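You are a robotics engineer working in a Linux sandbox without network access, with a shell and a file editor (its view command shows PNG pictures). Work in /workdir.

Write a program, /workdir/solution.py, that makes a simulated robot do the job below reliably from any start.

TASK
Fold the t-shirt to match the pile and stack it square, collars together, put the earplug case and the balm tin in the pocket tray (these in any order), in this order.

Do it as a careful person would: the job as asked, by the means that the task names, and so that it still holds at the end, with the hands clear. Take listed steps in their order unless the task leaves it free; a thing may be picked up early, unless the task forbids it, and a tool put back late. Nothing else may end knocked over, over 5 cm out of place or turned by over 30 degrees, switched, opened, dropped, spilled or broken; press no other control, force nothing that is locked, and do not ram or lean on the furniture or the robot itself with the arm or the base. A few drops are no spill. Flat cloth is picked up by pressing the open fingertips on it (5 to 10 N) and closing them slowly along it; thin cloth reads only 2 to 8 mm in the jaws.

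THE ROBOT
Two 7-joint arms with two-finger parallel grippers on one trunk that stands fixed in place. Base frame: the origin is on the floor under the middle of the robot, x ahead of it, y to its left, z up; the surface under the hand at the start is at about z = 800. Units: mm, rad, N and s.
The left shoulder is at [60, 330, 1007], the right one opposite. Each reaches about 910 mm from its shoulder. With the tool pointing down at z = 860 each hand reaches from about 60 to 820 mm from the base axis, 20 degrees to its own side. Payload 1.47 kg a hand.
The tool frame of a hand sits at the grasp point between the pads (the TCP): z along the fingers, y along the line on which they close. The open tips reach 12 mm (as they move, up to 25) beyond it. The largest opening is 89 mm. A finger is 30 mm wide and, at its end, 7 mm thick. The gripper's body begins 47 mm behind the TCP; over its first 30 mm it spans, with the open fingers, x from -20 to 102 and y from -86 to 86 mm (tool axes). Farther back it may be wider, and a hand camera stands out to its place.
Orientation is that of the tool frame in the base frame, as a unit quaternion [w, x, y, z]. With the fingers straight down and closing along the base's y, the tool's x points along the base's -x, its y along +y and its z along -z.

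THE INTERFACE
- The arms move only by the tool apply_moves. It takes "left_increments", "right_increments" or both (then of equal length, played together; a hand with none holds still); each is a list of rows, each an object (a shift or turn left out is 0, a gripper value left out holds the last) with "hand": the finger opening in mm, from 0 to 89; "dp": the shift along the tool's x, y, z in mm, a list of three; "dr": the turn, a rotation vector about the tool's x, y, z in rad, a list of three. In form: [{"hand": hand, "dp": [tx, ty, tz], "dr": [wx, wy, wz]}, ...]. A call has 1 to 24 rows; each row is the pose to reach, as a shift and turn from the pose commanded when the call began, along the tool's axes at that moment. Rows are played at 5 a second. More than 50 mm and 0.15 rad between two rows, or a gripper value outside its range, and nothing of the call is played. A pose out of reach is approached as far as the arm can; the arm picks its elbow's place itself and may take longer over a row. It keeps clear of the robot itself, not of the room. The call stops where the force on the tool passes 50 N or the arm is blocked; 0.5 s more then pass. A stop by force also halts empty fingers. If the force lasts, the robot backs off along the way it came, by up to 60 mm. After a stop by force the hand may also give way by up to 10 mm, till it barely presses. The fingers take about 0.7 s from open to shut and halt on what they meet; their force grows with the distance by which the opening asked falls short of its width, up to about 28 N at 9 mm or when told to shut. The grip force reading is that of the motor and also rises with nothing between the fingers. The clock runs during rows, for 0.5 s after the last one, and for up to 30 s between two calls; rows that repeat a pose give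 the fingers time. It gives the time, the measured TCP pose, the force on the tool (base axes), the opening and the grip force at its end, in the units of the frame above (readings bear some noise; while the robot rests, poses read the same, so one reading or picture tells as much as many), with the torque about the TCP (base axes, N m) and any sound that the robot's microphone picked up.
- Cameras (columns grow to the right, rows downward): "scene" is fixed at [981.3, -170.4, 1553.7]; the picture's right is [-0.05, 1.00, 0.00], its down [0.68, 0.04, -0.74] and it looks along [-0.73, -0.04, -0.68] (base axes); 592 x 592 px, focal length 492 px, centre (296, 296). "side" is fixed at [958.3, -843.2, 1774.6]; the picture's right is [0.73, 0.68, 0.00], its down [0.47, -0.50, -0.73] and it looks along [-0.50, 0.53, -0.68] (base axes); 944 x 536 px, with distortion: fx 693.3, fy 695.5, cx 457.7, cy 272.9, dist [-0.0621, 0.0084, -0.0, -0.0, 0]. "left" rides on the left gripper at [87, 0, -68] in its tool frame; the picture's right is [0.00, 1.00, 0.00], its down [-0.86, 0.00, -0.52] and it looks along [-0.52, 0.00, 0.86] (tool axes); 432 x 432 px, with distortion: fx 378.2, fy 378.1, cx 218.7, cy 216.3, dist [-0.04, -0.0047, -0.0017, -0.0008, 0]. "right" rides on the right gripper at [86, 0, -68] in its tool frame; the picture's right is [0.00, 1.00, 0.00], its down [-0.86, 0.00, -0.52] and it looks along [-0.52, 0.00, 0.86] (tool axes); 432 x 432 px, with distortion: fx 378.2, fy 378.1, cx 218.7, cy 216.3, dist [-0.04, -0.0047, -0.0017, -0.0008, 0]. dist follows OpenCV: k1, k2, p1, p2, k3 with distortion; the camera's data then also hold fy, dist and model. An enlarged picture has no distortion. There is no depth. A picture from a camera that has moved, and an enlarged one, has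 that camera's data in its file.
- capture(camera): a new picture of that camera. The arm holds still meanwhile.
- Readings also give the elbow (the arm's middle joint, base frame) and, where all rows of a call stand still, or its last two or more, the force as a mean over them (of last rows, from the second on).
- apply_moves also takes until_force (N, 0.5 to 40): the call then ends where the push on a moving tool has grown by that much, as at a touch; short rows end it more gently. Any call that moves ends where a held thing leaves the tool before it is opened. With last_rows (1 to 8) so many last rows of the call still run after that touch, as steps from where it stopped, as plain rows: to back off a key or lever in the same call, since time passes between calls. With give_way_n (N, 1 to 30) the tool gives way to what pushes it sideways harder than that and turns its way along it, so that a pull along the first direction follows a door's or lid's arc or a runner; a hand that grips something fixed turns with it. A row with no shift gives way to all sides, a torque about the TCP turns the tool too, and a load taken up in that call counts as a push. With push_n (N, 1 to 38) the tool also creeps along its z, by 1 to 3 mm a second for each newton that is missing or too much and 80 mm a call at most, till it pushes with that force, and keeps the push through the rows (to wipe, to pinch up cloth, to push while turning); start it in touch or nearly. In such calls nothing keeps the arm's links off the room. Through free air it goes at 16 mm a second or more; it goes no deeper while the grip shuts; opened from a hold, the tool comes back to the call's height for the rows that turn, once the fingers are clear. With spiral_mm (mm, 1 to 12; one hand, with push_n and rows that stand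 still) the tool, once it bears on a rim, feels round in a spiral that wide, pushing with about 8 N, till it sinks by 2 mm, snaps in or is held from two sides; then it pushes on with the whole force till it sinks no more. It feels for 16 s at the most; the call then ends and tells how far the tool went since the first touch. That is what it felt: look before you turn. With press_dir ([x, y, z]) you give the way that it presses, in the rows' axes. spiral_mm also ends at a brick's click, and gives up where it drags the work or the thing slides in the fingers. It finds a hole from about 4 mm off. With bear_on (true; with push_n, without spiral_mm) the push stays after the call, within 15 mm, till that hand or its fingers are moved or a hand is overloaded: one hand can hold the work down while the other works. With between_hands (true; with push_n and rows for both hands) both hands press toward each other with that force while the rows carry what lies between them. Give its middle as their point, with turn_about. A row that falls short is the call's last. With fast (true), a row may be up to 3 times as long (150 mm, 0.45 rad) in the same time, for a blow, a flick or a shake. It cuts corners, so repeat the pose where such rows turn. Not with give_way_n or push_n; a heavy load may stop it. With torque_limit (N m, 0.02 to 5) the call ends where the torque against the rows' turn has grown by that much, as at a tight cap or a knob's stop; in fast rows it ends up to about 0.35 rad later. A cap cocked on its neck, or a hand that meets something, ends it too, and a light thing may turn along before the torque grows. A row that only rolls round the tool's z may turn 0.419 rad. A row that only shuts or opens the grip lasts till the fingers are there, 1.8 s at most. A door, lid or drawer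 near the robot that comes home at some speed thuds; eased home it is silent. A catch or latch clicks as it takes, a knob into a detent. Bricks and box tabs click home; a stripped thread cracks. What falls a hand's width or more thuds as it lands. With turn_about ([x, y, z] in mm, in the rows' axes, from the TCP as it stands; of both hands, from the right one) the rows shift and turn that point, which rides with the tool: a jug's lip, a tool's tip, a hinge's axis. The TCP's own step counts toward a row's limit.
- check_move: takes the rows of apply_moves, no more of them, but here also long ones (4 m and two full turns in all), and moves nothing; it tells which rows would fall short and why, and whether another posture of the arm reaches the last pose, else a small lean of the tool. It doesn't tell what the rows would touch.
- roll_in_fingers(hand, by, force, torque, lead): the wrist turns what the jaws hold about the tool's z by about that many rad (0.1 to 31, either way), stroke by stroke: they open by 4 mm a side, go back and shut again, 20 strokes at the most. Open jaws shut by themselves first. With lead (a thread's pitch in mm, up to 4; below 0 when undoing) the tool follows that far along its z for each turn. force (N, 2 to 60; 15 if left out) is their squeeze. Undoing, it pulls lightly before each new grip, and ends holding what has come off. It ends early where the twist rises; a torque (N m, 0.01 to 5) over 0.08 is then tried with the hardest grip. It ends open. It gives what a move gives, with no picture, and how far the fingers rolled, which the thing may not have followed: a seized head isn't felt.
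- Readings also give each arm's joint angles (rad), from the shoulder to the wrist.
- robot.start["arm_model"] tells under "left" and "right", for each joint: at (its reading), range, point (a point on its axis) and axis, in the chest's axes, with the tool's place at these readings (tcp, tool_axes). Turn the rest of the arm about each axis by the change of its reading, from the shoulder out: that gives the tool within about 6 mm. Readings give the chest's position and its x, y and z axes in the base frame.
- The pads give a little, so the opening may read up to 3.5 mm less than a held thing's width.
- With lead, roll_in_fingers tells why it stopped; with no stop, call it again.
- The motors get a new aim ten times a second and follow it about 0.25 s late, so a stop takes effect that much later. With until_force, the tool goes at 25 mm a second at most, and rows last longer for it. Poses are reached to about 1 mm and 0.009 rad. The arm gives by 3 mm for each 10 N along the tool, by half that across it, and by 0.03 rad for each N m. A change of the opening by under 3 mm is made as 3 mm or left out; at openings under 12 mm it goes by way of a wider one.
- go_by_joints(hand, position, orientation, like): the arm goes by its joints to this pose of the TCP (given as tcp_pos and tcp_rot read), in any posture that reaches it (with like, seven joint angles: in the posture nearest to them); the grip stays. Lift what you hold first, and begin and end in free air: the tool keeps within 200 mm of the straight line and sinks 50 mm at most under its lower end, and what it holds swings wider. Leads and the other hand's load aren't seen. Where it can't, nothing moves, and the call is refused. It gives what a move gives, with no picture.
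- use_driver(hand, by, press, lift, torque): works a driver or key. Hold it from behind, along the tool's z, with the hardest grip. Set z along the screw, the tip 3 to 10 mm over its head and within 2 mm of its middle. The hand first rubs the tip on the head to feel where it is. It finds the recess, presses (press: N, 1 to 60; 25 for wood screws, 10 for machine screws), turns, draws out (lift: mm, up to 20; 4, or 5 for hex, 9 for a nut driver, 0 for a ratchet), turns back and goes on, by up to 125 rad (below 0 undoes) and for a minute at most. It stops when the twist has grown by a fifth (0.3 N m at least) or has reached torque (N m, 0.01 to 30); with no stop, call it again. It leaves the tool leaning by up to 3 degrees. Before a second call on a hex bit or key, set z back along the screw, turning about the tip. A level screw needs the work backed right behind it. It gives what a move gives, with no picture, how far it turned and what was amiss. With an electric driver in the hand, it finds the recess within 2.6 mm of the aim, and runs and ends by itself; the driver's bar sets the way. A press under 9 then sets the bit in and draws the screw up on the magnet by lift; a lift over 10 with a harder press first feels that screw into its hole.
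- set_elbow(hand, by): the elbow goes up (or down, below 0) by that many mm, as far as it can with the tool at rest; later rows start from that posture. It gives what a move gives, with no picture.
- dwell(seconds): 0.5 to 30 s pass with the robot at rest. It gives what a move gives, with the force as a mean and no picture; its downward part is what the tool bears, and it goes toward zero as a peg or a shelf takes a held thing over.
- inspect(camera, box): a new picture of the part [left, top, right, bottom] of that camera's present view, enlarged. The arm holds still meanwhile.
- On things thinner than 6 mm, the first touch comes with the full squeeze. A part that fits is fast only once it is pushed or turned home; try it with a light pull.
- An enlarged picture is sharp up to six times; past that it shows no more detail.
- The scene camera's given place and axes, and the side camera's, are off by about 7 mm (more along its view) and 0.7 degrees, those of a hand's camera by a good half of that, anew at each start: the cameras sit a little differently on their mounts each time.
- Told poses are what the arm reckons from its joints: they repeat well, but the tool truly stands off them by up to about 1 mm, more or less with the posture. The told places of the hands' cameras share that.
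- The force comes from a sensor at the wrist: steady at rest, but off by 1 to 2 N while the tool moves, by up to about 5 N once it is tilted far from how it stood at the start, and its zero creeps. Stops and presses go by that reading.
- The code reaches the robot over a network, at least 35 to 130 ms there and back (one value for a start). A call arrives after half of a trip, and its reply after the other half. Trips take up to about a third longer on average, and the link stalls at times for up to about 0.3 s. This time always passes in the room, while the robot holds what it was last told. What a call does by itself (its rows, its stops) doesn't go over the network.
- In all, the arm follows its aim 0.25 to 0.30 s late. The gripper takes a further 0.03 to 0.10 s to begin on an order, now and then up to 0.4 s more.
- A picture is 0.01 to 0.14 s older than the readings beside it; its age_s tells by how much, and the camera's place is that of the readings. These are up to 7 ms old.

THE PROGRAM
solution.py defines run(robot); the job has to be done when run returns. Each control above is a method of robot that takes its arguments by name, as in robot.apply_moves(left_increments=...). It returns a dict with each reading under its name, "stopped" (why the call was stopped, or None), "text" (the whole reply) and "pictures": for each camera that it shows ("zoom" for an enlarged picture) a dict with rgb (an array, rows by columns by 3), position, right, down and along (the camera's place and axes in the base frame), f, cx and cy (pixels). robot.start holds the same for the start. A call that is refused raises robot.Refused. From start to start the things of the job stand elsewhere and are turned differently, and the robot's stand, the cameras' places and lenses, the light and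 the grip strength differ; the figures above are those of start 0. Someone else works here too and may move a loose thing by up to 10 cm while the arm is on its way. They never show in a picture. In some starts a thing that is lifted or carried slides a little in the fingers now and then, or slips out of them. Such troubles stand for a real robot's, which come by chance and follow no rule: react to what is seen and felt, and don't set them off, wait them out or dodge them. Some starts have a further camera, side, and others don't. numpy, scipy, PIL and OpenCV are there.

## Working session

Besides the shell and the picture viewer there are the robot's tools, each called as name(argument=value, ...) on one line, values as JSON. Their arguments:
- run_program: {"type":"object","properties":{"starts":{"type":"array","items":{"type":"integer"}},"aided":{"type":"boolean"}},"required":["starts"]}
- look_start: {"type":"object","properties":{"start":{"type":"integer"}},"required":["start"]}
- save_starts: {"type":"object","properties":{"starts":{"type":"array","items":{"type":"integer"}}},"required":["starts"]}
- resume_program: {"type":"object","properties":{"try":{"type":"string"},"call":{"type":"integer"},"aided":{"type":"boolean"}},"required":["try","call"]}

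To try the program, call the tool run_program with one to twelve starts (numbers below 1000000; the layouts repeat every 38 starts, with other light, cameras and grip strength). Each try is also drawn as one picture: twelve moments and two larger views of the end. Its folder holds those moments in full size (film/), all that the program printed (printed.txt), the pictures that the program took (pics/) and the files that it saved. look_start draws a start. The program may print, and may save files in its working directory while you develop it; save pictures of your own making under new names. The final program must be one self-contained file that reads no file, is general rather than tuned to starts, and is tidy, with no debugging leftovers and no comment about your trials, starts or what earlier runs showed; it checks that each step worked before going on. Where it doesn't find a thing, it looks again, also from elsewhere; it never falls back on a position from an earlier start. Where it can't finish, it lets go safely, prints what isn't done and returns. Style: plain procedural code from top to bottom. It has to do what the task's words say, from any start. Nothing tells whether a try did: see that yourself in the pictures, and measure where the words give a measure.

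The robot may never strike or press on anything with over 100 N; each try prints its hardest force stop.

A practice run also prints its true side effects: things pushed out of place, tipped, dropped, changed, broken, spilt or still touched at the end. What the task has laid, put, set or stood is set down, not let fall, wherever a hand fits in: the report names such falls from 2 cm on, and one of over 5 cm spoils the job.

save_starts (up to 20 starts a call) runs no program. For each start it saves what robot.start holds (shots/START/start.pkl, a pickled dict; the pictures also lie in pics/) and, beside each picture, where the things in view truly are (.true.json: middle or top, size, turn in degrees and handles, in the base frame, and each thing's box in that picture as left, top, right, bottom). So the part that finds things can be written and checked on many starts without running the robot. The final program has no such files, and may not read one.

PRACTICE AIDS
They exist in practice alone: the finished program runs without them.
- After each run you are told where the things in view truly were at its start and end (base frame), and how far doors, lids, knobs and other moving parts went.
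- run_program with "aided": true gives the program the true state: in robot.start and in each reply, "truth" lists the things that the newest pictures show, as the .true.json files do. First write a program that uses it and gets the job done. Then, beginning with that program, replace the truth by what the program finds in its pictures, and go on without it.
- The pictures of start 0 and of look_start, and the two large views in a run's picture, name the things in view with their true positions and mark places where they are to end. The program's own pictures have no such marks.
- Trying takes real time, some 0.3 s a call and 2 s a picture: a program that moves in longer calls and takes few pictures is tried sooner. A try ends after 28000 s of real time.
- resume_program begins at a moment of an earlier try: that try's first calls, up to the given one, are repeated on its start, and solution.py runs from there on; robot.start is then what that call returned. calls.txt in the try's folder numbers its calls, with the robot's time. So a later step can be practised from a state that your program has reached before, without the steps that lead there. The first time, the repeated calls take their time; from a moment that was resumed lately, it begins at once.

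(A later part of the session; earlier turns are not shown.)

View /workdir/my/v.png

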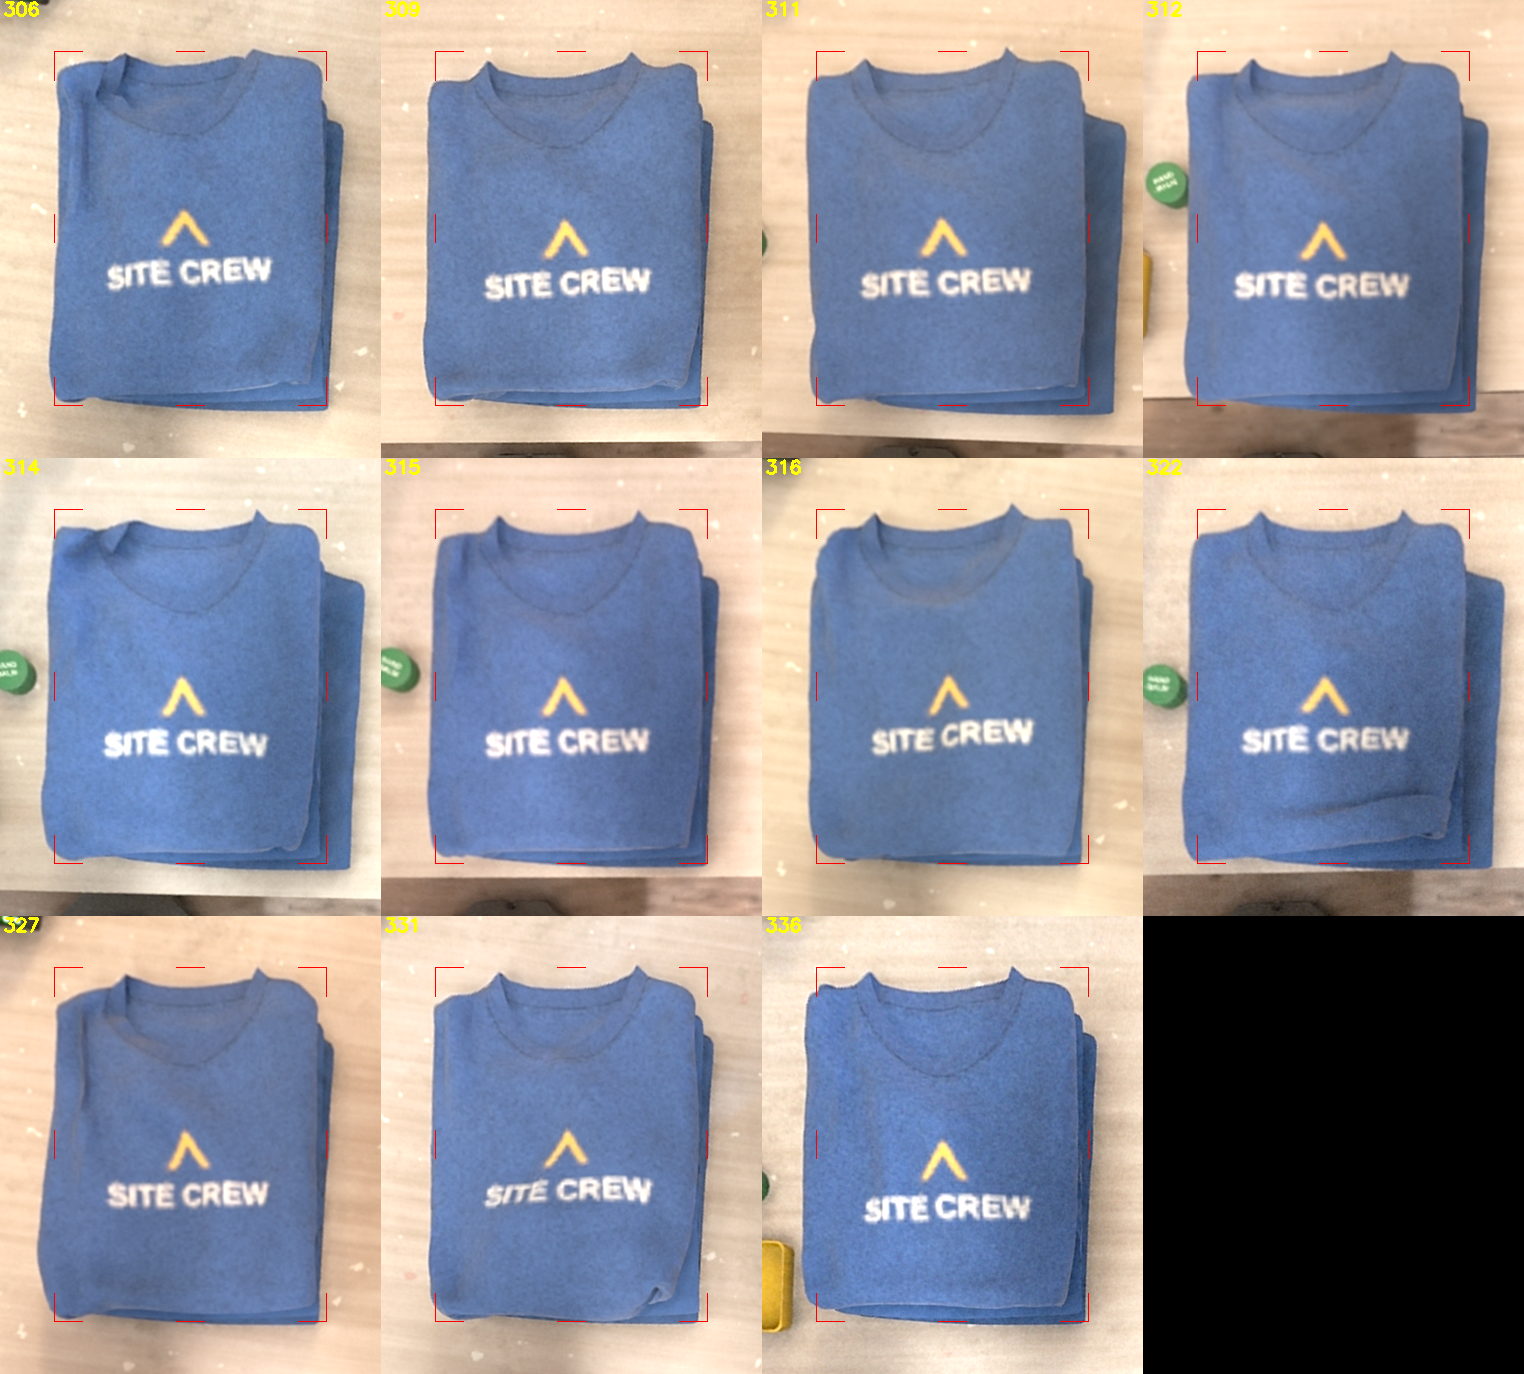

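```bash
cd /workdir; ls runs | tail -15; cat runs/028_start325/log.txt | tail -40; ls runs/028_start325
```

```text
027_start290
027_start293
027_start303
028_start306
028_start309
028_start311
028_start312
028_start314
028_start315
028_start316
028_start322
028_start325
028_start327
028_start331
028_start336
[458 61.6]     l[ 330.  480. 1150.] F[-0.  0. -1.] g89.0 r[ 411. -167.  893.] F[-0. -0.  1.] g7.0 
[685 67.7]     l[ 330.  480. 1150.] F[-1.  0. -1.] g89.0 r[ 429. -514. 1345.] F[-0. -0. -1.] g6.7 
[712 68.7]     l[ 330.  480. 1150.] F[-0.  0. -1.] g89.0 r[ 430. -540. 1350.] F[ 0.  0. -2.] g6.7 
[712 68.7] RESULT take_heap None true pile ([ 516. -366.] 2.0)
[712 68.7] ===== place
[779 71.7]     l[ 427. -165. 1090.] F[-1.  0. -1.] g89.0 r[ 430. -540. 1349.] F[ 0. -0. -1.] g6.7 
[832 74.0]     l[ 479. -340.  857.] F[-0.  1. -1.] g89.0 r[ 430. -539. 1349.] F[ 0. -0. -1.] g6.7 
[866 75.6]     l[ 480. -341.  852.] F[-6.  9. 17.] g89.3 r[ 430. -539. 1350.] F[ 0.  0. -1.] g6.7 
[892 76.8]     l[ 497. -302.  852.] F[-3. -9. 18.] g89.6 r[ 430. -539. 1350.] F[ 0. -0. -1.] g6.7 
[923 78.1]     l[ 491. -275.  944.] F[-0.  0. -1.] g89.0 r[ 430. -539. 1350.] F[ 0.  0. -1.] g6.7 
[965 80.3]     l[ 480. -272. 1117.] F[-1.  0. -1.] g89.0 r[ 430. -539. 1350.] F[ 0. -0. -1.] g6.7 
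[970 80.3] RESULT place_pile ([ 534. -317.] 3.4) true pile ([ 533. -316.] 3.0)
[970 80.3] ===== air
[1071 84.3]     l[ 420.   60. 1080.] F[-2. -0. -1.] g89.0 r[ 430. -539. 1350.] F[ 0. -0. -2.] g6.7 
[1101 85.7]     l[ 415.  -65. 1021.] F[-3. -0. -1.] g89.0 r[ 430. -539. 1349.] F[ 0. -0. -1.] g6.7 
[1179 88.6]     l[ 415.  -65. 1021.] F[-2. -0. -1.] g89.0 r[ 430. -400. 1350.] F[ 0. -0. -1.] g6.7 
[1213 90.0]     l[ 347. -192.  953.] F[-2. -1. -1.] g89.0 r[ 430. -400. 1350.] F[ 0. -0. -2.] g6.7 
[1237 91.0]     l[ 437. -193.  953.] F[-3. -1. -1.] g89.0 r[ 430. -400. 1350.] F[ 0. -0. -2.] g6.7 
[1333 94.6]     l[ 424. -319.  989.] F[-2. -0. -1.] g4.8 r[ 430. -400. 1350.] F[ 0.  0. -2.] g6.7 
[1333 94.6] RESULT first_cuff None true pile ([ 533. -316.] 3.0)
[1333 94.6] ===== layB
[1533 100.0]     l[ 574.  -88. 1118.] F[-2. -2. -2.] g4.8 r[ 698. -380.  937.] F[-1.  1.  2.] g6.7 
[1568 100.8]     l[ 592.  -69. 1112.] F[-1. -2. -2.] g4.8 r[ 724. -354.  918.] F[-1.  1.  2.] g6.7 
[1649 103.3]     l[ 594.  -66. 1111.] F[-1. -0. -2.] g4.8 r[ 725. -352. 1026.] F[ 0. -0. -0.] g70.1 
[1734 106.3]     l[ 594.  -66. 1111.] F[-1. -0. -2.] g4.8 r[ 466. -568. 1147.] F[ 0. -0.  0.] g89.0 
[1841 110.0]     l[ 594.  -66. 1111.] F[-2. -0. -2.] g4.8 r[ 544. -627.  847.] F[ 0. -0. -0.] g60.2 
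[1869 111.0]     l[ 594.  -66. 1111.] F[-2. -0. -2.] g4.8 r[ 544. -627.  825.] F[ 0. -0.  0.] g60.2 
[1890 111.7]     l[ 594.  -66. 1111.] F[-2. -0. -2.] g4.8 r[ 544. -627.  824.] F[-1.  1.  3.] g60.2 
[1944 113.7]     l[ 594.  -66. 1111.] F[-2. -0. -2.] g4.8 r[ 545. -628.  827.] F[0. 1. 5.] g4.8 
[1944 113.7] RESULT second_cuff None true pile ([ 533. -316.] 3.0)
[1944 113.7] ===== spread
[2076 117.7]     l[ 336. -127. 1350.] F[-2. -0. -2.] g4.8 r[ 370. -687. 1350.] F[-0.  0. -1.] g4.8 
[2164 119.6]     l[ 333.  -92. 1350.] F[-1. -0. -2.] g4.8 r[ 372. -723. 1350.] F[ 0.  0. -1.] g3.8 
[2276 122.6]     l[ 329.  -37. 1350.] F[-1. -0. -1.] g0.0 r[ 375. -778. 1350.] F[ 0. -0. -2.] g3.8 stopped in row 10 (left hand): the held thing left the tool; the commanded pose is now the measured one
[2276 122.6] PRINT Stopped: the hands do not hold the two cuffs
[2276 122.6] ===== giveup
[2431 126.8]     l[ 329.  -37. 1350.] F[-1.  0. -1.] g0.0 r[ 408. -777.  900.] F[ 0. -0. -0.] g3.8 
[2498 128.9]     l[ 329.  -37. 1350.] F[-2.  0. -1.] g25.0 r[ 408. -777. 1000.] F[ 0.  0. -1.] g29.1 
[2498 128.9] RESULT give_up None true pile ([ 533. -316.] 3.0)
[2498 128.9] PRINT Not done: the t-shirt folded and stacked square, the pile back in its place, the balm tin in the tray, the earplug case in the tray
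calls.txt
film
film.png
log.txt
p01_survey_left.pkl
p02_survey_left.pkl
p03_survey_left.pkl
p04_survey_left.pkl
p05_survey_right.pkl
p06_survey_right.pkl
p07_survey_right.pkl
p08_survey_right.pkl
p09_fetch_right.pkl
p10_heap_right.pkl
p11_place_left.pkl
p12_air_left.pkl
p13_air_left.pkl
p14_layB_right.pkl
pics
printed.txt
solution.py
```

```bash
cd /workdir; cat my/final.py
```

```text
"""Fold the t-shirt onto its pile, then put the balm tin and the earplug case in the pocket tray.

The pile stands out of the left arm's reach, so it is slid between the arms, the shirt is
folded on top of it, and the whole pile is pushed back to its place.

A place is a pair (xy, heading in degrees). For the pile and the shirt the heading points to
the collar; s runs that way from the middle and t to the left of it. Lengths are in mm.
"""
from itertools import product

import cv2
import numpy as np
from scipy.spatial.transform import Rotation, Slerp

HANDS = ('left', 'right')
TABLE = 800.0
PILE_TOP = 839.0
PILE_HALF = (186.0, 143.0)    # half the pile's length and width
SPINE = -183.0                # where the hands lay the cross fold, along the pile
CREEP = 7.0                   # how far the shirt creeps to the right on the pile as that is pushed back
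DRILL = 430.0                 # how far behind the bench's near edge the drill's bit ends
REACH = 628.0                 # how far from its shoulder a wrist is let go
S = {}                        # the robot, its latest readings, the commanded poses, what was seen


class Trouble(Exception):
    """A step did not work out."""


# ---------------------------------------------------------------- geometry

def way(deg):
    return np.array([np.cos(np.radians(deg)), np.sin(np.radians(deg))])


def heading(v):
    return np.degrees(np.arctan2(v[1], v[0]))


def wrap(deg):
    return (deg + 180) % 360 - 180


def on(place, s, t):
    """The point s ahead of a place and t to its left."""
    return place[0] + s * way(place[1]) + t * way(place[1] + 90)


def within(place, xy):
    """The s and t of points, seen from a place."""
    return (xy - place[0]) @ np.array([way(place[1]), way(place[1] + 90)]).T


def at(xy, z):
    return np.array([xy[0], xy[1], z], float)


def spin(axis, deg):
    axis = np.asarray(axis, float)
    return cv2.Rodrigues(axis / np.linalg.norm(axis) * np.radians(deg))[0]


def tool(yaw, pitch=0.0):
    """Fingers down with the camera on the side `yaw`; `pitch` leans them toward that side."""
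    return spin([0, 0, 1], yaw) @ spin([0, 1, 0], -pitch) @ np.diag([1.0, -1.0, -1.0])


def trail(motion, deg):
    """The tilt that makes the fingers trail behind a hand going the way `motion`."""
    return spin(at(way(motion + 90), 0), deg)


def angle_between(A, B):
    return Rotation.from_matrix(A.T @ B).magnitude()


def tip(opening):
    """How far the fingertips stand beyond the TCP."""
    return np.sqrt(55 ** 2 - (opening / 2 - 9) ** 2) - 30


def fingers_on(xy, z, R, opening):
    """The pose in which the open fingertips touch the height z at xy."""
    return at(xy, z + 15 * abs(R[2, 0]) + (opening / 2 + 7) * abs(R[2, 1])) - R[:, 2] * tip(opening), R


def holding(xy, z, R):
    """The pose in which pinched cloth leaves the jaws at xy and z."""
    return at(xy, z) - 18 * R[:, 2], R


# ---------------------------------------------------------------- the arms

def load_arms(start):
    C, c = np.array(start['chest axes']).T, np.array(start['chest position'])
    S['arm'] = {}
    for h, m in start['arm_model'].items():
        axes = np.array(m['axis']) @ C.T
        S['arm'][h] = dict(q=np.array(m['at']), limits=np.array(m['range']),
                           points=np.array(m['point']) @ C.T + c,
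                           axes=axes / np.linalg.norm(axes, axis=1)[:, None],
                           p=C @ m['tcp'] + c, R=C @ np.array(m['tool_axes']).T)


def shoulder(h):
    return np.array([60.0, 330.0 if h == 'left' else -330.0, 1007.0])


def from_shoulder(h, xy):
    return xy - shoulder(h)[:2]


def forward(h, q):
    """The tool's pose and the joints' points and axes at the joint angles q."""
    m, R, t, points, axes = S['arm'][h], np.eye(3), np.zeros(3), [], []
    for i in range(7):
        points.append(R @ m['points'][i] + t)
        axes.append(R @ m['axes'][i])
        turn = cv2.Rodrigues(m['axes'][i] * (q[i] - m['q'][i]))[0]
        t, R = t + R @ (m['points'][i] - turn @ m['points'][i]), R @ turn
    return R @ m['p'] + t, R @ m['R'], np.array(points), np.array(axes)


def plain_posture(h, p, R, out):
    """Joint angles for a pose, with the wrist unwound and the elbow up or swung out by `out` rad."""
    limits, found = S['arm'][h]['limits'], []
    azimuth = np.radians(heading(p - 247 * R[:, 2] - shoulder(h))) * (-1 if h == 'left' else 1)
    for roll in (0, -2, 2):
        rest = np.array([azimuth - out, 0.2 + 0.4 * abs(out), out, 1.4, 0, 1.5, roll])
        q = rest.copy()
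        for k in range(60):
            pq, Rq, points, axes = forward(h, q)
            error = np.r_[(p - pq) / 300, Rotation.from_matrix(R @ Rq.T).as_rotvec()]
            J = np.r_[np.cross(axes, pq - points).T / 300, axes.T]
            inverse = J.T @ np.linalg.inv(J @ J.T + 2e-3 * np.eye(6))
            dq = inverse @ error + (0.3 * (np.eye(7) - inverse @ J) @ (rest - q) if k < 45 else 0)
            q = np.clip(q + dq * min(1, 0.4 / (np.abs(dq).max() + 1e-9)), limits[:, 0] + 0.05, limits[:, 1] - 0.05)
        found.append((1000 * np.abs(error).max() + 0.2 * abs(q[6]) + abs(q[2] - out) + abs(q[4]), q.tolist()))
    return min(found)[1]


def stretch(h, p, R):
    """Distance of the wrist from the shoulder that a pose needs."""
    w = np.asarray(p) - 247 * R[:, 2] - shoulder(h)
    along = w @ R[:, 2]
    return np.hypot(along, np.sqrt(max(w @ w - along ** 2, 0)) - 76)


def lean(h, p, R):
    """R, leaned outward by as much as it takes to reach p."""
    if stretch(h, p, R) <= REACH:
        return R
    out = np.asarray(p) - shoulder(h)
    axis = np.cross(R[:, 2], out)
    low, high = 0.0, max(np.degrees(np.arccos(R[:, 2] @ out / np.linalg.norm(out))) - 17, 0.0)
    for _ in range(10):
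        mid = (low + high) / 2
        low, high = (low, mid) if stretch(h, p, spin(axis, mid) @ R) <= REACH else (mid, high)
    return spin(axis, high) @ R


def note(reply, resync=False):
    """Keep a reply's readings; follow them where the arm is not where it was sent."""
    S['now'] = reply
    for h in HANDS:
        p, q = np.array(reply[h + '_tcp_pos'], float), reply[h + '_tcp_rot']
        R = Rotation.from_quat([q[1], q[2], q[3], q[0]]).as_matrix()
        if resync or np.linalg.norm(S[h][0] - p) > 9 or angle_between(S[h][1], R) > 0.06:
            S[h] = (p, R)
    return reply


def gap(h):
    return S['now'][h + '_finger_gap']


def between(a, b, t):
    return a[0] + (b[0] - a[0]) * t, Slerp([0, 1], Rotation.from_matrix([a[1], b[1]]))(t).as_matrix()


def rows_needed(a, b, step, turn):
    return max(1, int(np.ceil(max(np.linalg.norm(b[0] - a[0]) / step, angle_between(a[1], b[1]) / turn))))


def play(paths, **options):
    """Send paths (hand: list of (position, rotation, opening)), adding rows where a step is too long."""
    count, k = len(next(iter(paths.values()))), 0
    while k < count:
        rows, last = {h: [] for h in paths}, {h: S[h] for h in paths}
        for _ in range(24):
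            n = max(rows_needed(last[h], paths[h][k], 49, 0.147) for h in paths)
            for h, path in paths.items():
                last[h] = between(last[h], path[k], 1 / n)
                row = {'dp': (S[h][1].T @ (last[h][0] - S[h][0])).tolist(),
                       'dr': Rotation.from_matrix(S[h][1].T @ last[h][1]).as_rotvec().tolist()}
                if path[k][2] is not None:
                    row['hand'] = float(path[k][2])
                rows[h].append(row)
            k += n == 1
            if k == count:
                break
        reply = S['robot'].apply_moves(**{h + '_increments': rows[h] for h in paths}, **options)
        S.update(last)
        note(reply, bool(reply['stopped']) or 'push_n' in options)
        if reply['stopped']:
            return reply['stopped']
        if 'push_n' not in options and any(np.linalg.norm(S[h][0] - last[h][0]) > 25 for h in paths):
            return 'a pose is out of reach'
    return None


def route(step=45, **hands):
    """Paths through waypoints (position, rotation[, opening]); None keeps what was there."""
    hands = {h: w if isinstance(w, list) else [w] for h, w in hands.items()}
    here, paths = {h: S[h] for h in hands}, {h: [] for h in hands}
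    for k in range(max(map(len, hands.values()))):
        goal = {}
        for h, waypoints in hands.items():
            p, R, opening = (*waypoints[min(k, len(waypoints) - 1)], None)[:3]
            p = here[h][0] if p is None else np.array(p, float)
            goal[h] = (p, lean(h, p, here[h][1] if R is None else R), opening)
        n = max(rows_needed(here[h], goal[h], step, 0.135) for h in hands)
        for h in hands:
            for i in range(n):
                p, R = between(here[h], goal[h], (i + 1) / n)
                paths[h].append((p, lean(h, p, R), goal[h][2]))
            here[h] = goal[h]
    return paths


def eased(paths):
    """The paths averaged over a second, which is how long hanging cloth takes to swing to and fro."""
    out = {}
    for h, path in paths.items():
        path = [(*S[h], None)] * 4 + path + path[-1:] * 4
        points = [np.mean([row[0] for row in path[k - 2:k + 3]], axis=0) for k in range(2, len(path) - 2)]
        out[h] = [(p, lean(h, p, row[1]), row[2]) for p, row in zip(points, path[2:])]
    return out


def move(step=45, **hands):
    """A move of empty hands; one that is cut short, other than by force, is taken up once more."""
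    paths = route(step, **hands)
    stopped = play(paths)
    if stopped and 'force' not in stopped:
        play(route(step, **{h: path[-1] for h, path in paths.items()}))


def carry(step=45, ease=False, **hands):
    """A move that has to run to its end."""
    paths = route(step, **hands)
    stopped = play(eased(paths) if ease else paths)
    if stopped:
        raise Trouble(stopped)


def swing_to(h, p, R, out=0.0):
    """Go to a pose by the joints, into a known posture."""
    p = np.array(p, float)
    R = lean(h, p, R)
    x, y, z, w = Rotation.from_matrix(R).as_quat()
    for _ in range(2):
        try:
            note(S['robot'].go_by_joints(hand=h, position=p.tolist(), orientation=[w, x, y, z],
                                         like=plain_posture(h, p, R, out)), True)
            return
        except S['robot'].Refused:
            move(**{h: (p, None)})
    move(**{h: (p, R)})


def closing(pose, opening):
    """Rows that shut the jaws slowly while the fingertips stay at their depth."""
    p, R = pose
    gaps = list(np.linspace(opening, 0, 5)[1:]) + [0, 0]
    return [(p - R[:, 2] * (tip(g) - tip(opening)) + R[:, 0] * 0.6 * (-1) ** k, R, g) for k, g in enumerate(gaps)]


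def has_cloth(h):
    return 1.0 <= gap(h) < 25


def pinch(press=8, elbow=0.7, **spots):
    """Pinch up flat cloth; spots are hand=(xy, height of the cloth, yaw, least pitch, opening)."""
    poses = {}
    for h, (xy, z, yaw, least, opening) in sorted(spots.items(), reverse=True):
        for pitch in range(least, 62, 2):
            poses[h] = fingers_on(xy, z, tool(yaw, pitch), opening)
            if stretch(h, *poses[h]) <= REACH:
                break
        if len(spots) == 2:
            aside, out = ([0, 140], 0.7) if h == 'left' else ([-20, -100], elbow)
            swing_to(h, at(xy + aside, 1080), poses[h][1], out)
    for _ in range(3):
        carry(**{h: [(p + [0, 0, 55], R, spots[h][4]), (p + [0, 0, 22], R)] for h, (p, R) in poses.items()})
        free = {h: S['now'][h + '_force'][2] for h in poses}
        carry(12, **poses)
        for _ in range(4):
            missing = {h: press - (S['now'][h + '_force'][2] - free[h]) for h in poses}
            poses = {h: (p - [0, 0, np.clip(0.35 * missing[h], -6, 3)], R) for h, (p, R) in poses.items()}
            if max(missing.values()) < press - 2.5:
                break
            carry(**poses)
        play({h: [(*poses[h], None)] + closing(poses[h], spots[h][4]) for h in poses})
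        poses = {h: pose for h, pose in poses.items() if not has_cloth(h)}
        if not poses:
            return
    raise Trouble('the fingers get no cloth')


def let_go(*hands, opening=45, back=70):
    """Open the jaws and draw the fingers off the cloth."""
    paths = {}
    for h in hands:
        p, R = S[h]
        points = [p + [0, 0, 1 + k] for k in range(3)]
        points += [p - R[:, 2] * back * t + [0, 0, 3 + 20 * t] for t in (0.25, 0.6, 1)]
        paths[h] = [(q, lean(h, q, R), opening) for q in points]
    play(paths)


# ---------------------------------------------------------------- pictures

CELL = 2.0
GRID = np.stack(np.meshgrid(np.arange(50, 1150, CELL), np.arange(-1200, 450, CELL), indexing='ij'), -1)


def photo(h):
    cam = dict(S['robot'].capture(camera=h)['pictures'][h])
    cam.update({key: np.asarray(cam[key], float) for key in ('position', 'right', 'down', 'along')})
    cam['cx'], cam['cy'] = np.array([cam['cx'], cam['cy']]) + S['skew'][h]
    return cam


def project(cam, points):
    d = np.asarray(points, float) - cam['position']
    depth = np.maximum(d @ cam['along'], 1e-3)
    x, y = d @ cam['right'] / depth, d @ cam['down'] / depth
    if cam.get('dist') is not None:
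        k1, k2, p1, p2, k3 = cam['dist']
        r = np.minimum(x * x + y * y, 1.5)
        s = 1 + r * (k1 + r * (k2 + r * k3))
        x, y = x * s + 2 * p1 * x * y + p2 * (r + 2 * x * x), y * s + p1 * (r + 2 * y * y) + 2 * p2 * x * y
    return np.stack([cam['f'] * x + cam['cx'] - 0.5, cam.get('fy', cam['f']) * y + cam['cy'] - 0.5], -1)


def ray(cam, pixel):
    K = np.array([[cam['f'], 0, cam['cx'] - 0.5], [0, cam.get('fy', cam['f']), cam['cy'] - 0.5], [0, 0, 1]])
    dist = np.array(cam['dist'] if cam.get('dist') is not None else [0.0] * 5, float)
    x, y = cv2.undistortPoints(np.asarray(pixel, float).reshape(1, 1, 2), K, dist).ravel()
    return x * cam['right'] + y * cam['down'] + cam['along']


def ground(cam, pixel, z):
    d = ray(cam, pixel)
    return (cam['position'] + d * (z - cam['position'][2]) / d[2])[:2]


def triangulate(cams, pixels):
    """The point that the pixels show, and by how many pixels they disagree."""
    A, b = np.zeros((3, 3)), np.zeros(3)
    for cam, pixel in zip(cams, pixels):
        d = ray(cam, pixel)
        across = np.eye(3) - np.outer(d, d) / (d @ d)
        A, b = A + across, b + across @ cam['position']
    point = np.linalg.lstsq(A, b, rcond=None)[0]
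    return point, max(np.linalg.norm(project(cam, point) - pixel) for cam, pixel in zip(cams, pixels))


def blue(rgb):
    """The mask of the shirts' colour."""
    r, g, b = np.moveaxis(cv2.blur(rgb, (3, 3)).astype(np.float32), -1, 0)
    mask = ((b - r > 0.06 * (b + r) + 2) & (b > g)).astype(np.uint8)
    return cv2.morphologyEx(mask, cv2.MORPH_OPEN, np.ones((3, 3), np.uint8))


def unhidden(cam):
    """The pixels of a hand camera that the open fingers leave free."""
    free = np.ones(cam['rgb'].shape[:2], np.uint8)
    free[:3] = free[-3:] = free[:, :3] = free[:, -3:] = 0
    finger = np.array([[0, 268], [48, 268], [104, 345], [92, 432], [0, 432]])
< truncated lines 382-763 >
..."
    near = on(pile, -60, 215)
    for height in (470, 470, 600, 470, 600, 470):
        middle = see_heap(look_down(near, height, 30), pile, near)
        if middle is None:
            continue
        moved, near = np.linalg.norm(middle - near), middle
        if moved > 60:
            continue
        grasp = (at(middle, TABLE + 90), tool(90))
        carry(right=(at(middle, 1010), tool(90), 60))
        play({'right': route(right=grasp)['right'] + closing(grasp, 60)})
        if has_cloth('right'):
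            carry(ease=True, right=[(at(middle, 1050), None), (at(middle, 1290), tool(28)),
                                    ([430, -540, 1350], tool(28))])
            return
        move(right=(at(middle, 1010), None, 60))
    raise Trouble('the crumpled shirt cannot be picked up')


def hanging_corners(cam):
    """The pixels where cloth that hangs into a picture from above has a low corner."""
    corners = []
    for outline in cv2.findContours(blue(cam['rgb']) & unhidden(cam), cv2.RETR_EXTERNAL, cv2.CHAIN_APPROX_NONE)[0]:
        pixels = outline[:, 0]
        if (pixels[:, 1] < 5).sum() >= 30:
            low = pixels @ [0.4, 1]
            around = np.max([np.roll(low, k) for k in range(-12, 13)], axis=0)
            corners += list(pixels[(low >= around) & (pixels[:, 1] > 10)])
    return corners


def first_cuff():
    """Take the cuff that hangs toward the left hand out of the air."""
    grip = np.array([430.0, -400, 1350])
    expected, level, R = grip + [-15, 70, -395], tool(-80, 87), tool(-80, 75)
    swing_to('left', [420, 60, 1080], tool(-80, 70), 0.5)
    carry(left=(expected + [0, 265, 65], level, 89))
    carry(ease=True, right=(grip, tool(28)))
    for distance in (135, 135, 170, 135):
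        cams = []
        for aside in (-45, 45):
            move(left=(expected - distance * level[:, 2] + [aside, 5, -10], level, 89))
            cams.append(photo('left'))
        points = [triangulate(cams, pair) for pair in product(*map(hanging_corners, cams))]
        points = [p for p, doubt in points if doubt < 4 and np.linalg.norm(p - expected) < 65]
        if not points:
            continue
        cuff = min(points, key=lambda p: p[2] + np.linalg.norm(p - expected) / 2) + [24, 2, 22]
        play({'left': route(30, left=[(cuff - 80 * R[:, 2], R), (cuff, R)])['left'] + closing((cuff, R), 89)})
        if has_cloth('left'):
            return
    raise Trouble('no cuff can be taken')


def second_cuff(pile):
    """Trail the shirt out to the right of the pile and pinch up the other cuff, which then lies farthest out."""
    def over(x, y, z):
        return at(pile[0] + [x, y], z)
    carry(left=[(S['left'][0] + [0, 110, 150], None), (over(-170, 0, 1230), tool(-80, 70)),
                (over(-55, 125, 1150), tool(-80, 60)), (over(60, 250, 1110), tool(-80, 50))],
          right=[(None, None), (over(-140, -350, 1225), tool(-20)),
                 (over(25, -192, 1030), tool(-20)), (over(190, -35, 915), tool(-20))])
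    let_go('right', opening=70, back=90)
    for offset, height in (([-30, -250], 450), ([0, -300], 560), ([-80, -200], 560)):
        cloth = GRID[plan_view(look_down(pile[0] + offset, height, 0), TABLE + 4)[1] == 1]
        sleeve = cloth[(within(pile, cloth)[:, 1] < -205) & (np.linalg.norm(cloth - pile[0] - [0, -280], axis=1) < 220)]
        if len(sleeve) > 100:
            corner = sleeve[np.argmax(sleeve @ way(-100))]
            inward = heading(cloth[np.linalg.norm(cloth - corner, axis=1) < 50].mean(0) - corner)
            pinch(right=(corner + 24 * way(inward), TABLE + 3, np.clip(inward, 20, 110), 0, 60))
            return
    raise Trouble('the second cuff is not in sight')


def span():
    """Half the distance between the two pinches."""
    left, right = (S[h][0] + 18 * S[h][1][:, 2] for h in HANDS)
    return np.linalg.norm(left - right) / 2


def lay_by_cuffs(pile):
    """Stretch the shirt between the hands and draw it over the pile; gives the middle between the cuffs."""
    aside = -80
    end = np.clip(S['bench'][0] + DRILL - 100 - on(pile, 0, 273)[0], 60, 130)
    start = max(end - 480, (215 - on(pile, 0, aside + 300)[0]) / way(pile[1])[0])

    def hands(*stops):
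        return {h: [(at(on(pile, s, aside + side * half), z), tool(pile[1] + yaw, pitches[HANDS.index(h)]))
                    for s, z, half, *pitches in stops] for h, side, yaw in (('left', 1, -90), ('right', -1, 75))}
    high = hands((start + 120, 1350, 280, 50, 40))
    carry(left=[(None, None)] + high['left'], right=[(S['right'][0] + [0, 0, 120], None)] + high['right'])
    carry(20, **hands((start + 120, 1350, 315, 50, 40)))
    play(route(6, **hands((start + 120, 1350, 370, 50, 40))), until_force=3)
    half = np.linalg.norm(S['left'][0] - S['right'][0]) / 2 - 6
    if half < 325 or not all(map(has_cloth, HANDS)):
        raise Trouble('the hands do not hold the two cuffs')
    carry(**hands((start, 1340, half, 50, 40), (start, min(1330, PILE_TOP + 0.93 * (end - start)), half, 50, 40),
                  (end - 120, 965, half, 60, 15), (end, 895, half, 60, 5)))
    let_go('left', 'right')
    move(left=[(S['left'][0] + [-60, 60, 30], None), ([380, 300, 1120], tool(-30, 15), 89)],
         right=[(S['right'][0] + [-30, 0, 80], None), (at(on(pile, 50, -150), 1250), tool(20, 30), 89)])
    return on(pile, end, aside), pile[1]


# ---------------------------------------------------------------- folding

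def measure_flat(pile, cuffs):
    """The ends of the line across the spread shirt along which it is folded in half.

    The shirt lies face up, with its shoulders turned back along the line between the cuffs.
    """
    for back, height in ((-130, 640), (-170, 680), (-90, 680)):
        cam = look_down(on(cuffs, back, 0), height, pile[1])
        on_bench, on_pile = plan_view(cam, TABLE + 3)[1], plan_view(cam, PILE_TOP)[1]
        left = edge(on_pile, on(cuffs, -190, 0), pile[1] + 90, (-70, 70), 120, 330)
        right = edge(on_bench, on(cuffs, -190, 0), pile[1] - 90, (-70, 70), 120, 330)
        if not left or not right:
            continue
        angle = (left[1] + right[1]) / 2
        side = (right[0], angle)
        width = within(side, left[0])[1]
        middle = (on(side, within(side, cuffs[0])[0], width / 2), angle)
        shoulders = rim(on_bench, middle[0], angle, np.linspace(-150, -80, 8), -80, 150)
        if abs(width - 460) < 45 and abs(left[1] - right[1] - 180) < 20 and np.isfinite(shoulders).any():
            line = (on(middle, np.nanmedian(shoulders) - 187, 0), angle)
            steps = np.arange(-30, 130.0)
            outline = rim(on_bench, line[0], angle - 90, steps, 150, 340)
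            armpit = steps[np.argmin((outline < np.nanmedian(outline[:60]) + 14) | (steps < 50))]
            if abs(armpit - 84) < 30:
                line = (on(line, 0.7 * (armpit - 84), 0), angle)
            return meet(left, line), meet(right, line)
    raise Trouble('the shirt does not lie flat')


def clear_view(pile):
    move(left=[(S['left'][0] + [20, 20, 70], None), ([400, 160, 1080], tool(-60, 20), 89)],
         right=[(S['right'][0] + [0, 0, 70], None), (at(on(pile, 60, -100), 1150), None)])
    swing_to('right', at(on(pile, -30, -40), 1230), tool(0, 30))


# The hands' way in the cross fold, which sets hem and collar down and then trails them: s from the fold, z, tilt.
LAYING = ((372, 1225, 0), (372, 1137, 0), (350, 1105, 0), (262, 1090, 4), (200, 1040, 7), (60, 905, 15), (2, 852, 15))


def cross_fold(pile, left, right):
    """Lift the shirt by the line between left and right and lay it down double, its chest on top.

    It is laid off to the right, so that the line of its left side fold comes to lie well on the pile.
    """
    line = ((left + right) / 2, heading(left - right) - 90)
    inset = max(33, within(pile, left)[1] - 126)
    flat, half = np.linalg.norm(left - right) / 2 - inset, 238 - inset
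    pinch(left=(on(line, 0, flat), PILE_TOP + 3, line[1] - 90, 15, 60),
          right=(on(line, 0, -flat), TABLE + 3, line[1] - 90, 0, 60))
    spine = (on(pile, SPINE, -66), pile[1])

    def hands(*stops):
        return {h: [holding(on(place, s, side * t), z, trail(place[1] + 180, tilt) @ tool(place[1] - 90, pitch))
                    for place, s, t, z, tilt in stops] for h, side, pitch in (('left', 1, 15), ('right', -1, 0))}
    carry(ease=True, **hands((line, 0, flat + 3, 920, 0), (line, 40, half - 4, 1120, 0),
                             (spine, 330, half - 4, 1235, 0)))
    play(route(3, **hands((spine, 330, half + 20, 1235, 0))), until_force=2)
    if not all(map(has_cloth, HANDS)):
        raise Trouble('the shirt has left the fingers')
    half = span() - 6
    carry(**hands(*[(spine, s, half, z, tilt) for s, z, tilt in LAYING]))
    let_go('left', 'right')
    clear_view(pile)
    shirt = see_shirt('right', pile[0], PILE_TOP + 4, 620, 0)
    back = within(shirt, spine[0])[0]
    if abs(back + 175) > 40 or abs(shirt[1] - pile[1]) > 15:
        raise Trouble('the shirt is not folded in half')
    return shirt, back


# The hands' way in the side folds: up, down to the right, and back. At each stop the left and the right hand
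# have a t on the pile (None: over the pinch), a height above the pile, and a tilt about the fold line.
STROKES = ([((None, 70, 25), (None, 70, 0)), ((None, 304, 55), (None, 296, -20)),
            ((195, 434, 55), (140, 426, -40)), ((195, 520, 55), (140, 512, -40))],
           [((135, 440, 55), (80, 432, -40)), ((55, 384, 55), (0, 376, -40)),
            ((-118, 333, 55), (-162, 320, -40)), ((-160, 287, 55), (-212, 279, -40))],
           [((-105, 259, 55), (-135, 251, -40)), ((-25, 168, 44), (-35, 168, -20)),
            ((70, 72, 40), (56, 72, 0)), ((125, 25, 35), (111, 25, 4))])


def side_folds(pile, shirt, back):
    """Fold both sides under in one go; `back` is where the cross fold lies along the shirt.

    Both layers are pinched at the two ends of the left fold line and lifted till the shirt hangs free.
    Going down to the right at a shallow slope, the hands trail its right side flat over the pile. Coming
    back, they lay the middle over that, and the left side, which hangs under the fingers, is tucked in.
    """
    near, far = back + 24, min(444 + 2 * back, back + 279)
    spots = {'left': on(shirt, near, 154), 'right': on(shirt, far, 128)}
    pinch(9, 0.9, left=(spots['left'], PILE_TOP + 5, shirt[1], 8, 66),
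          right=(spots['right'], PILE_TOP + 5, shirt[1], 0, 80))
    upright = {h: spin([0, 0, 1], pile[1] - shirt[1]) @ S[h][1] for h in HANDS}
    apart, end = np.linalg.norm(spots['left'] - spots['right']) + 1, far - back / 2 - 79

    def tilted(h, s, t, height, tilt):
        return holding(on(pile, s, t), PILE_TOP + height, trail(pile[1] + 90, tilt) @ upright[h])

    def pose(h, s, t, height, tilt):
        """To get there the hand first tilts more, which doesn't twist the cloth, then leans, then stops short."""
        def cost(more):
            return abs(more - tilt) + 4 * max(stretch(h, *tilted(h, s, t, height, more)) - REACH + 3, 0)
        best = min(range(tilt, 92) if h == 'left' else range(-85, tilt + 1), key=cost)
        p, R = holding(on(pile, s, t), PILE_TOP + height, lean(h, *tilted(h, s, t, height, best)))
        return pose(h, s, t + 3, height, tilt) if t < -90 and stretch(h, p, R) > REACH else (p, R)

    def hands(stops):
        poses = {h: [] for h in HANDS}
        for stop in stops:
            left, right = ((within(pile, spots[h])[1] if t is None else t, *rest) for h, (t, *rest) in zip(HANDS, stop))
            poses['left'].append(pose('left', end - np.sqrt(apart ** 2 - (left[0] - right[0]) ** 2), *left))
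            poses['right'].append(pose('right', end, *right))
        return poses
    lift, lay, fold = map(hands, STROKES)
    carry(32, True, **lift)
    if not all(map(has_cloth, HANDS)):
        raise Trouble('the shirt has left the fingers')
    carry(30, True, **lay)
    carry(30, True, **fold)
    let_go('left', 'right', opening=35)
    clear_view(pile)
    return see_shirt('right', pile[0], PILE_TOP + 14, 480, 0)


def pat(pile):
    """Press down the near right corner, where the folded layers tend to stand up."""
    p, R = fingers_on(on(pile, -125, -115), PILE_TOP, tool(pile[1] + 90), 89)
    move(right=[(p + [0, 0, 170], R, 89), (p + [0, 0, 70], R)])
    play(route(6, right=(p, R)), until_force=8)
    move(right=(p + [0, 0, 150], None))


def is_square(pile, shirt):
    """Whether the shirt lies centred on the pile with nothing of it standing out.

    More is let pass on the right, where the pile's lowest shirt trails until it is pushed back.
    """
    cloth = plan_view(look_down(on(pile, -25, -20), 580, pile[1] + 37, behind=200), PILE_TOP + 12)[1]
    length, width = PILE_HALF
    sides = ((0, width, length + 15), (90, length, width + 20), (180, width, length + 20), (-90, length, width + 45))
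    for side, half, most in sides:
        if np.any(rim(cloth, pile[0], pile[1] + side, np.arange(-half, half, 5), 80, 300) > most):
            return False
    return np.linalg.norm(shirt[0] - on(pile, 8, 0)) < 25 and abs(shirt[1] - pile[1]) < 10


# ---------------------------------------------------------------- the job

def give_up():
    """Lay down on the bench whatever the hands hold, and raise them."""
    low = {}
    for h in HANDS:
        p, R = S[h]
        if has_cloth(h) and p[2] > 900:
            x = np.clip(p[0], S['bench'][0] + 150, S['bench'][0] + DRILL - 120)
            low[h] = [([x, p[1], p[2]], R), ([x, p[1], 900], tool(heading(R[:2, 0] + R[:2, 2]), 30))]
    if low:
        move(30, **low)
    move(**{h: [(None, None, min(gap(h) + 25, 89))] * 3 + [(at(S[h][0], max(S[h][0][2], 1000)), None)] for h in HANDS})


def run(robot):
    S.update(robot=robot, skew={h: np.zeros(2) for h in HANDS})
    note(robot.start, True)
    load_arms(robot.start)
    undone = ['the t-shirt folded and stacked square', 'the pile back in its place',
              'the balm tin in the tray', 'the earplug case in the tray']
    try:
        home = survey()
        goal = work_place(home)
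        pile = fetch(home, goal)
        take_heap(pile)
        pile = place_pile(pile, goal)
        first_cuff()
        second_cuff(pile)
        cuffs = lay_by_cuffs(pile)
        shirt, back = cross_fold(pile, *measure_flat(pile, cuffs))
        aim = (on(pile, 0, CREEP), pile[1])
        shirt = side_folds(aim, shirt, back)
        pat(aim)
        if is_square(aim, shirt):
            undone.remove('the t-shirt folded and stacked square')
        push_home(pile, shirt, home)
        undone.remove('the pile back in its place')
        put_away('tin', 'case')
        undone.remove('the balm tin in the tray')
        put_away('case', 'tin')
        undone.remove('the earplug case in the tray')
    except (Trouble, robot.Refused) as trouble:
        print('Stopped:', trouble)
        give_up()
    print('Not done: ' + ', '.join(undone) if undone else 'All done.')
```

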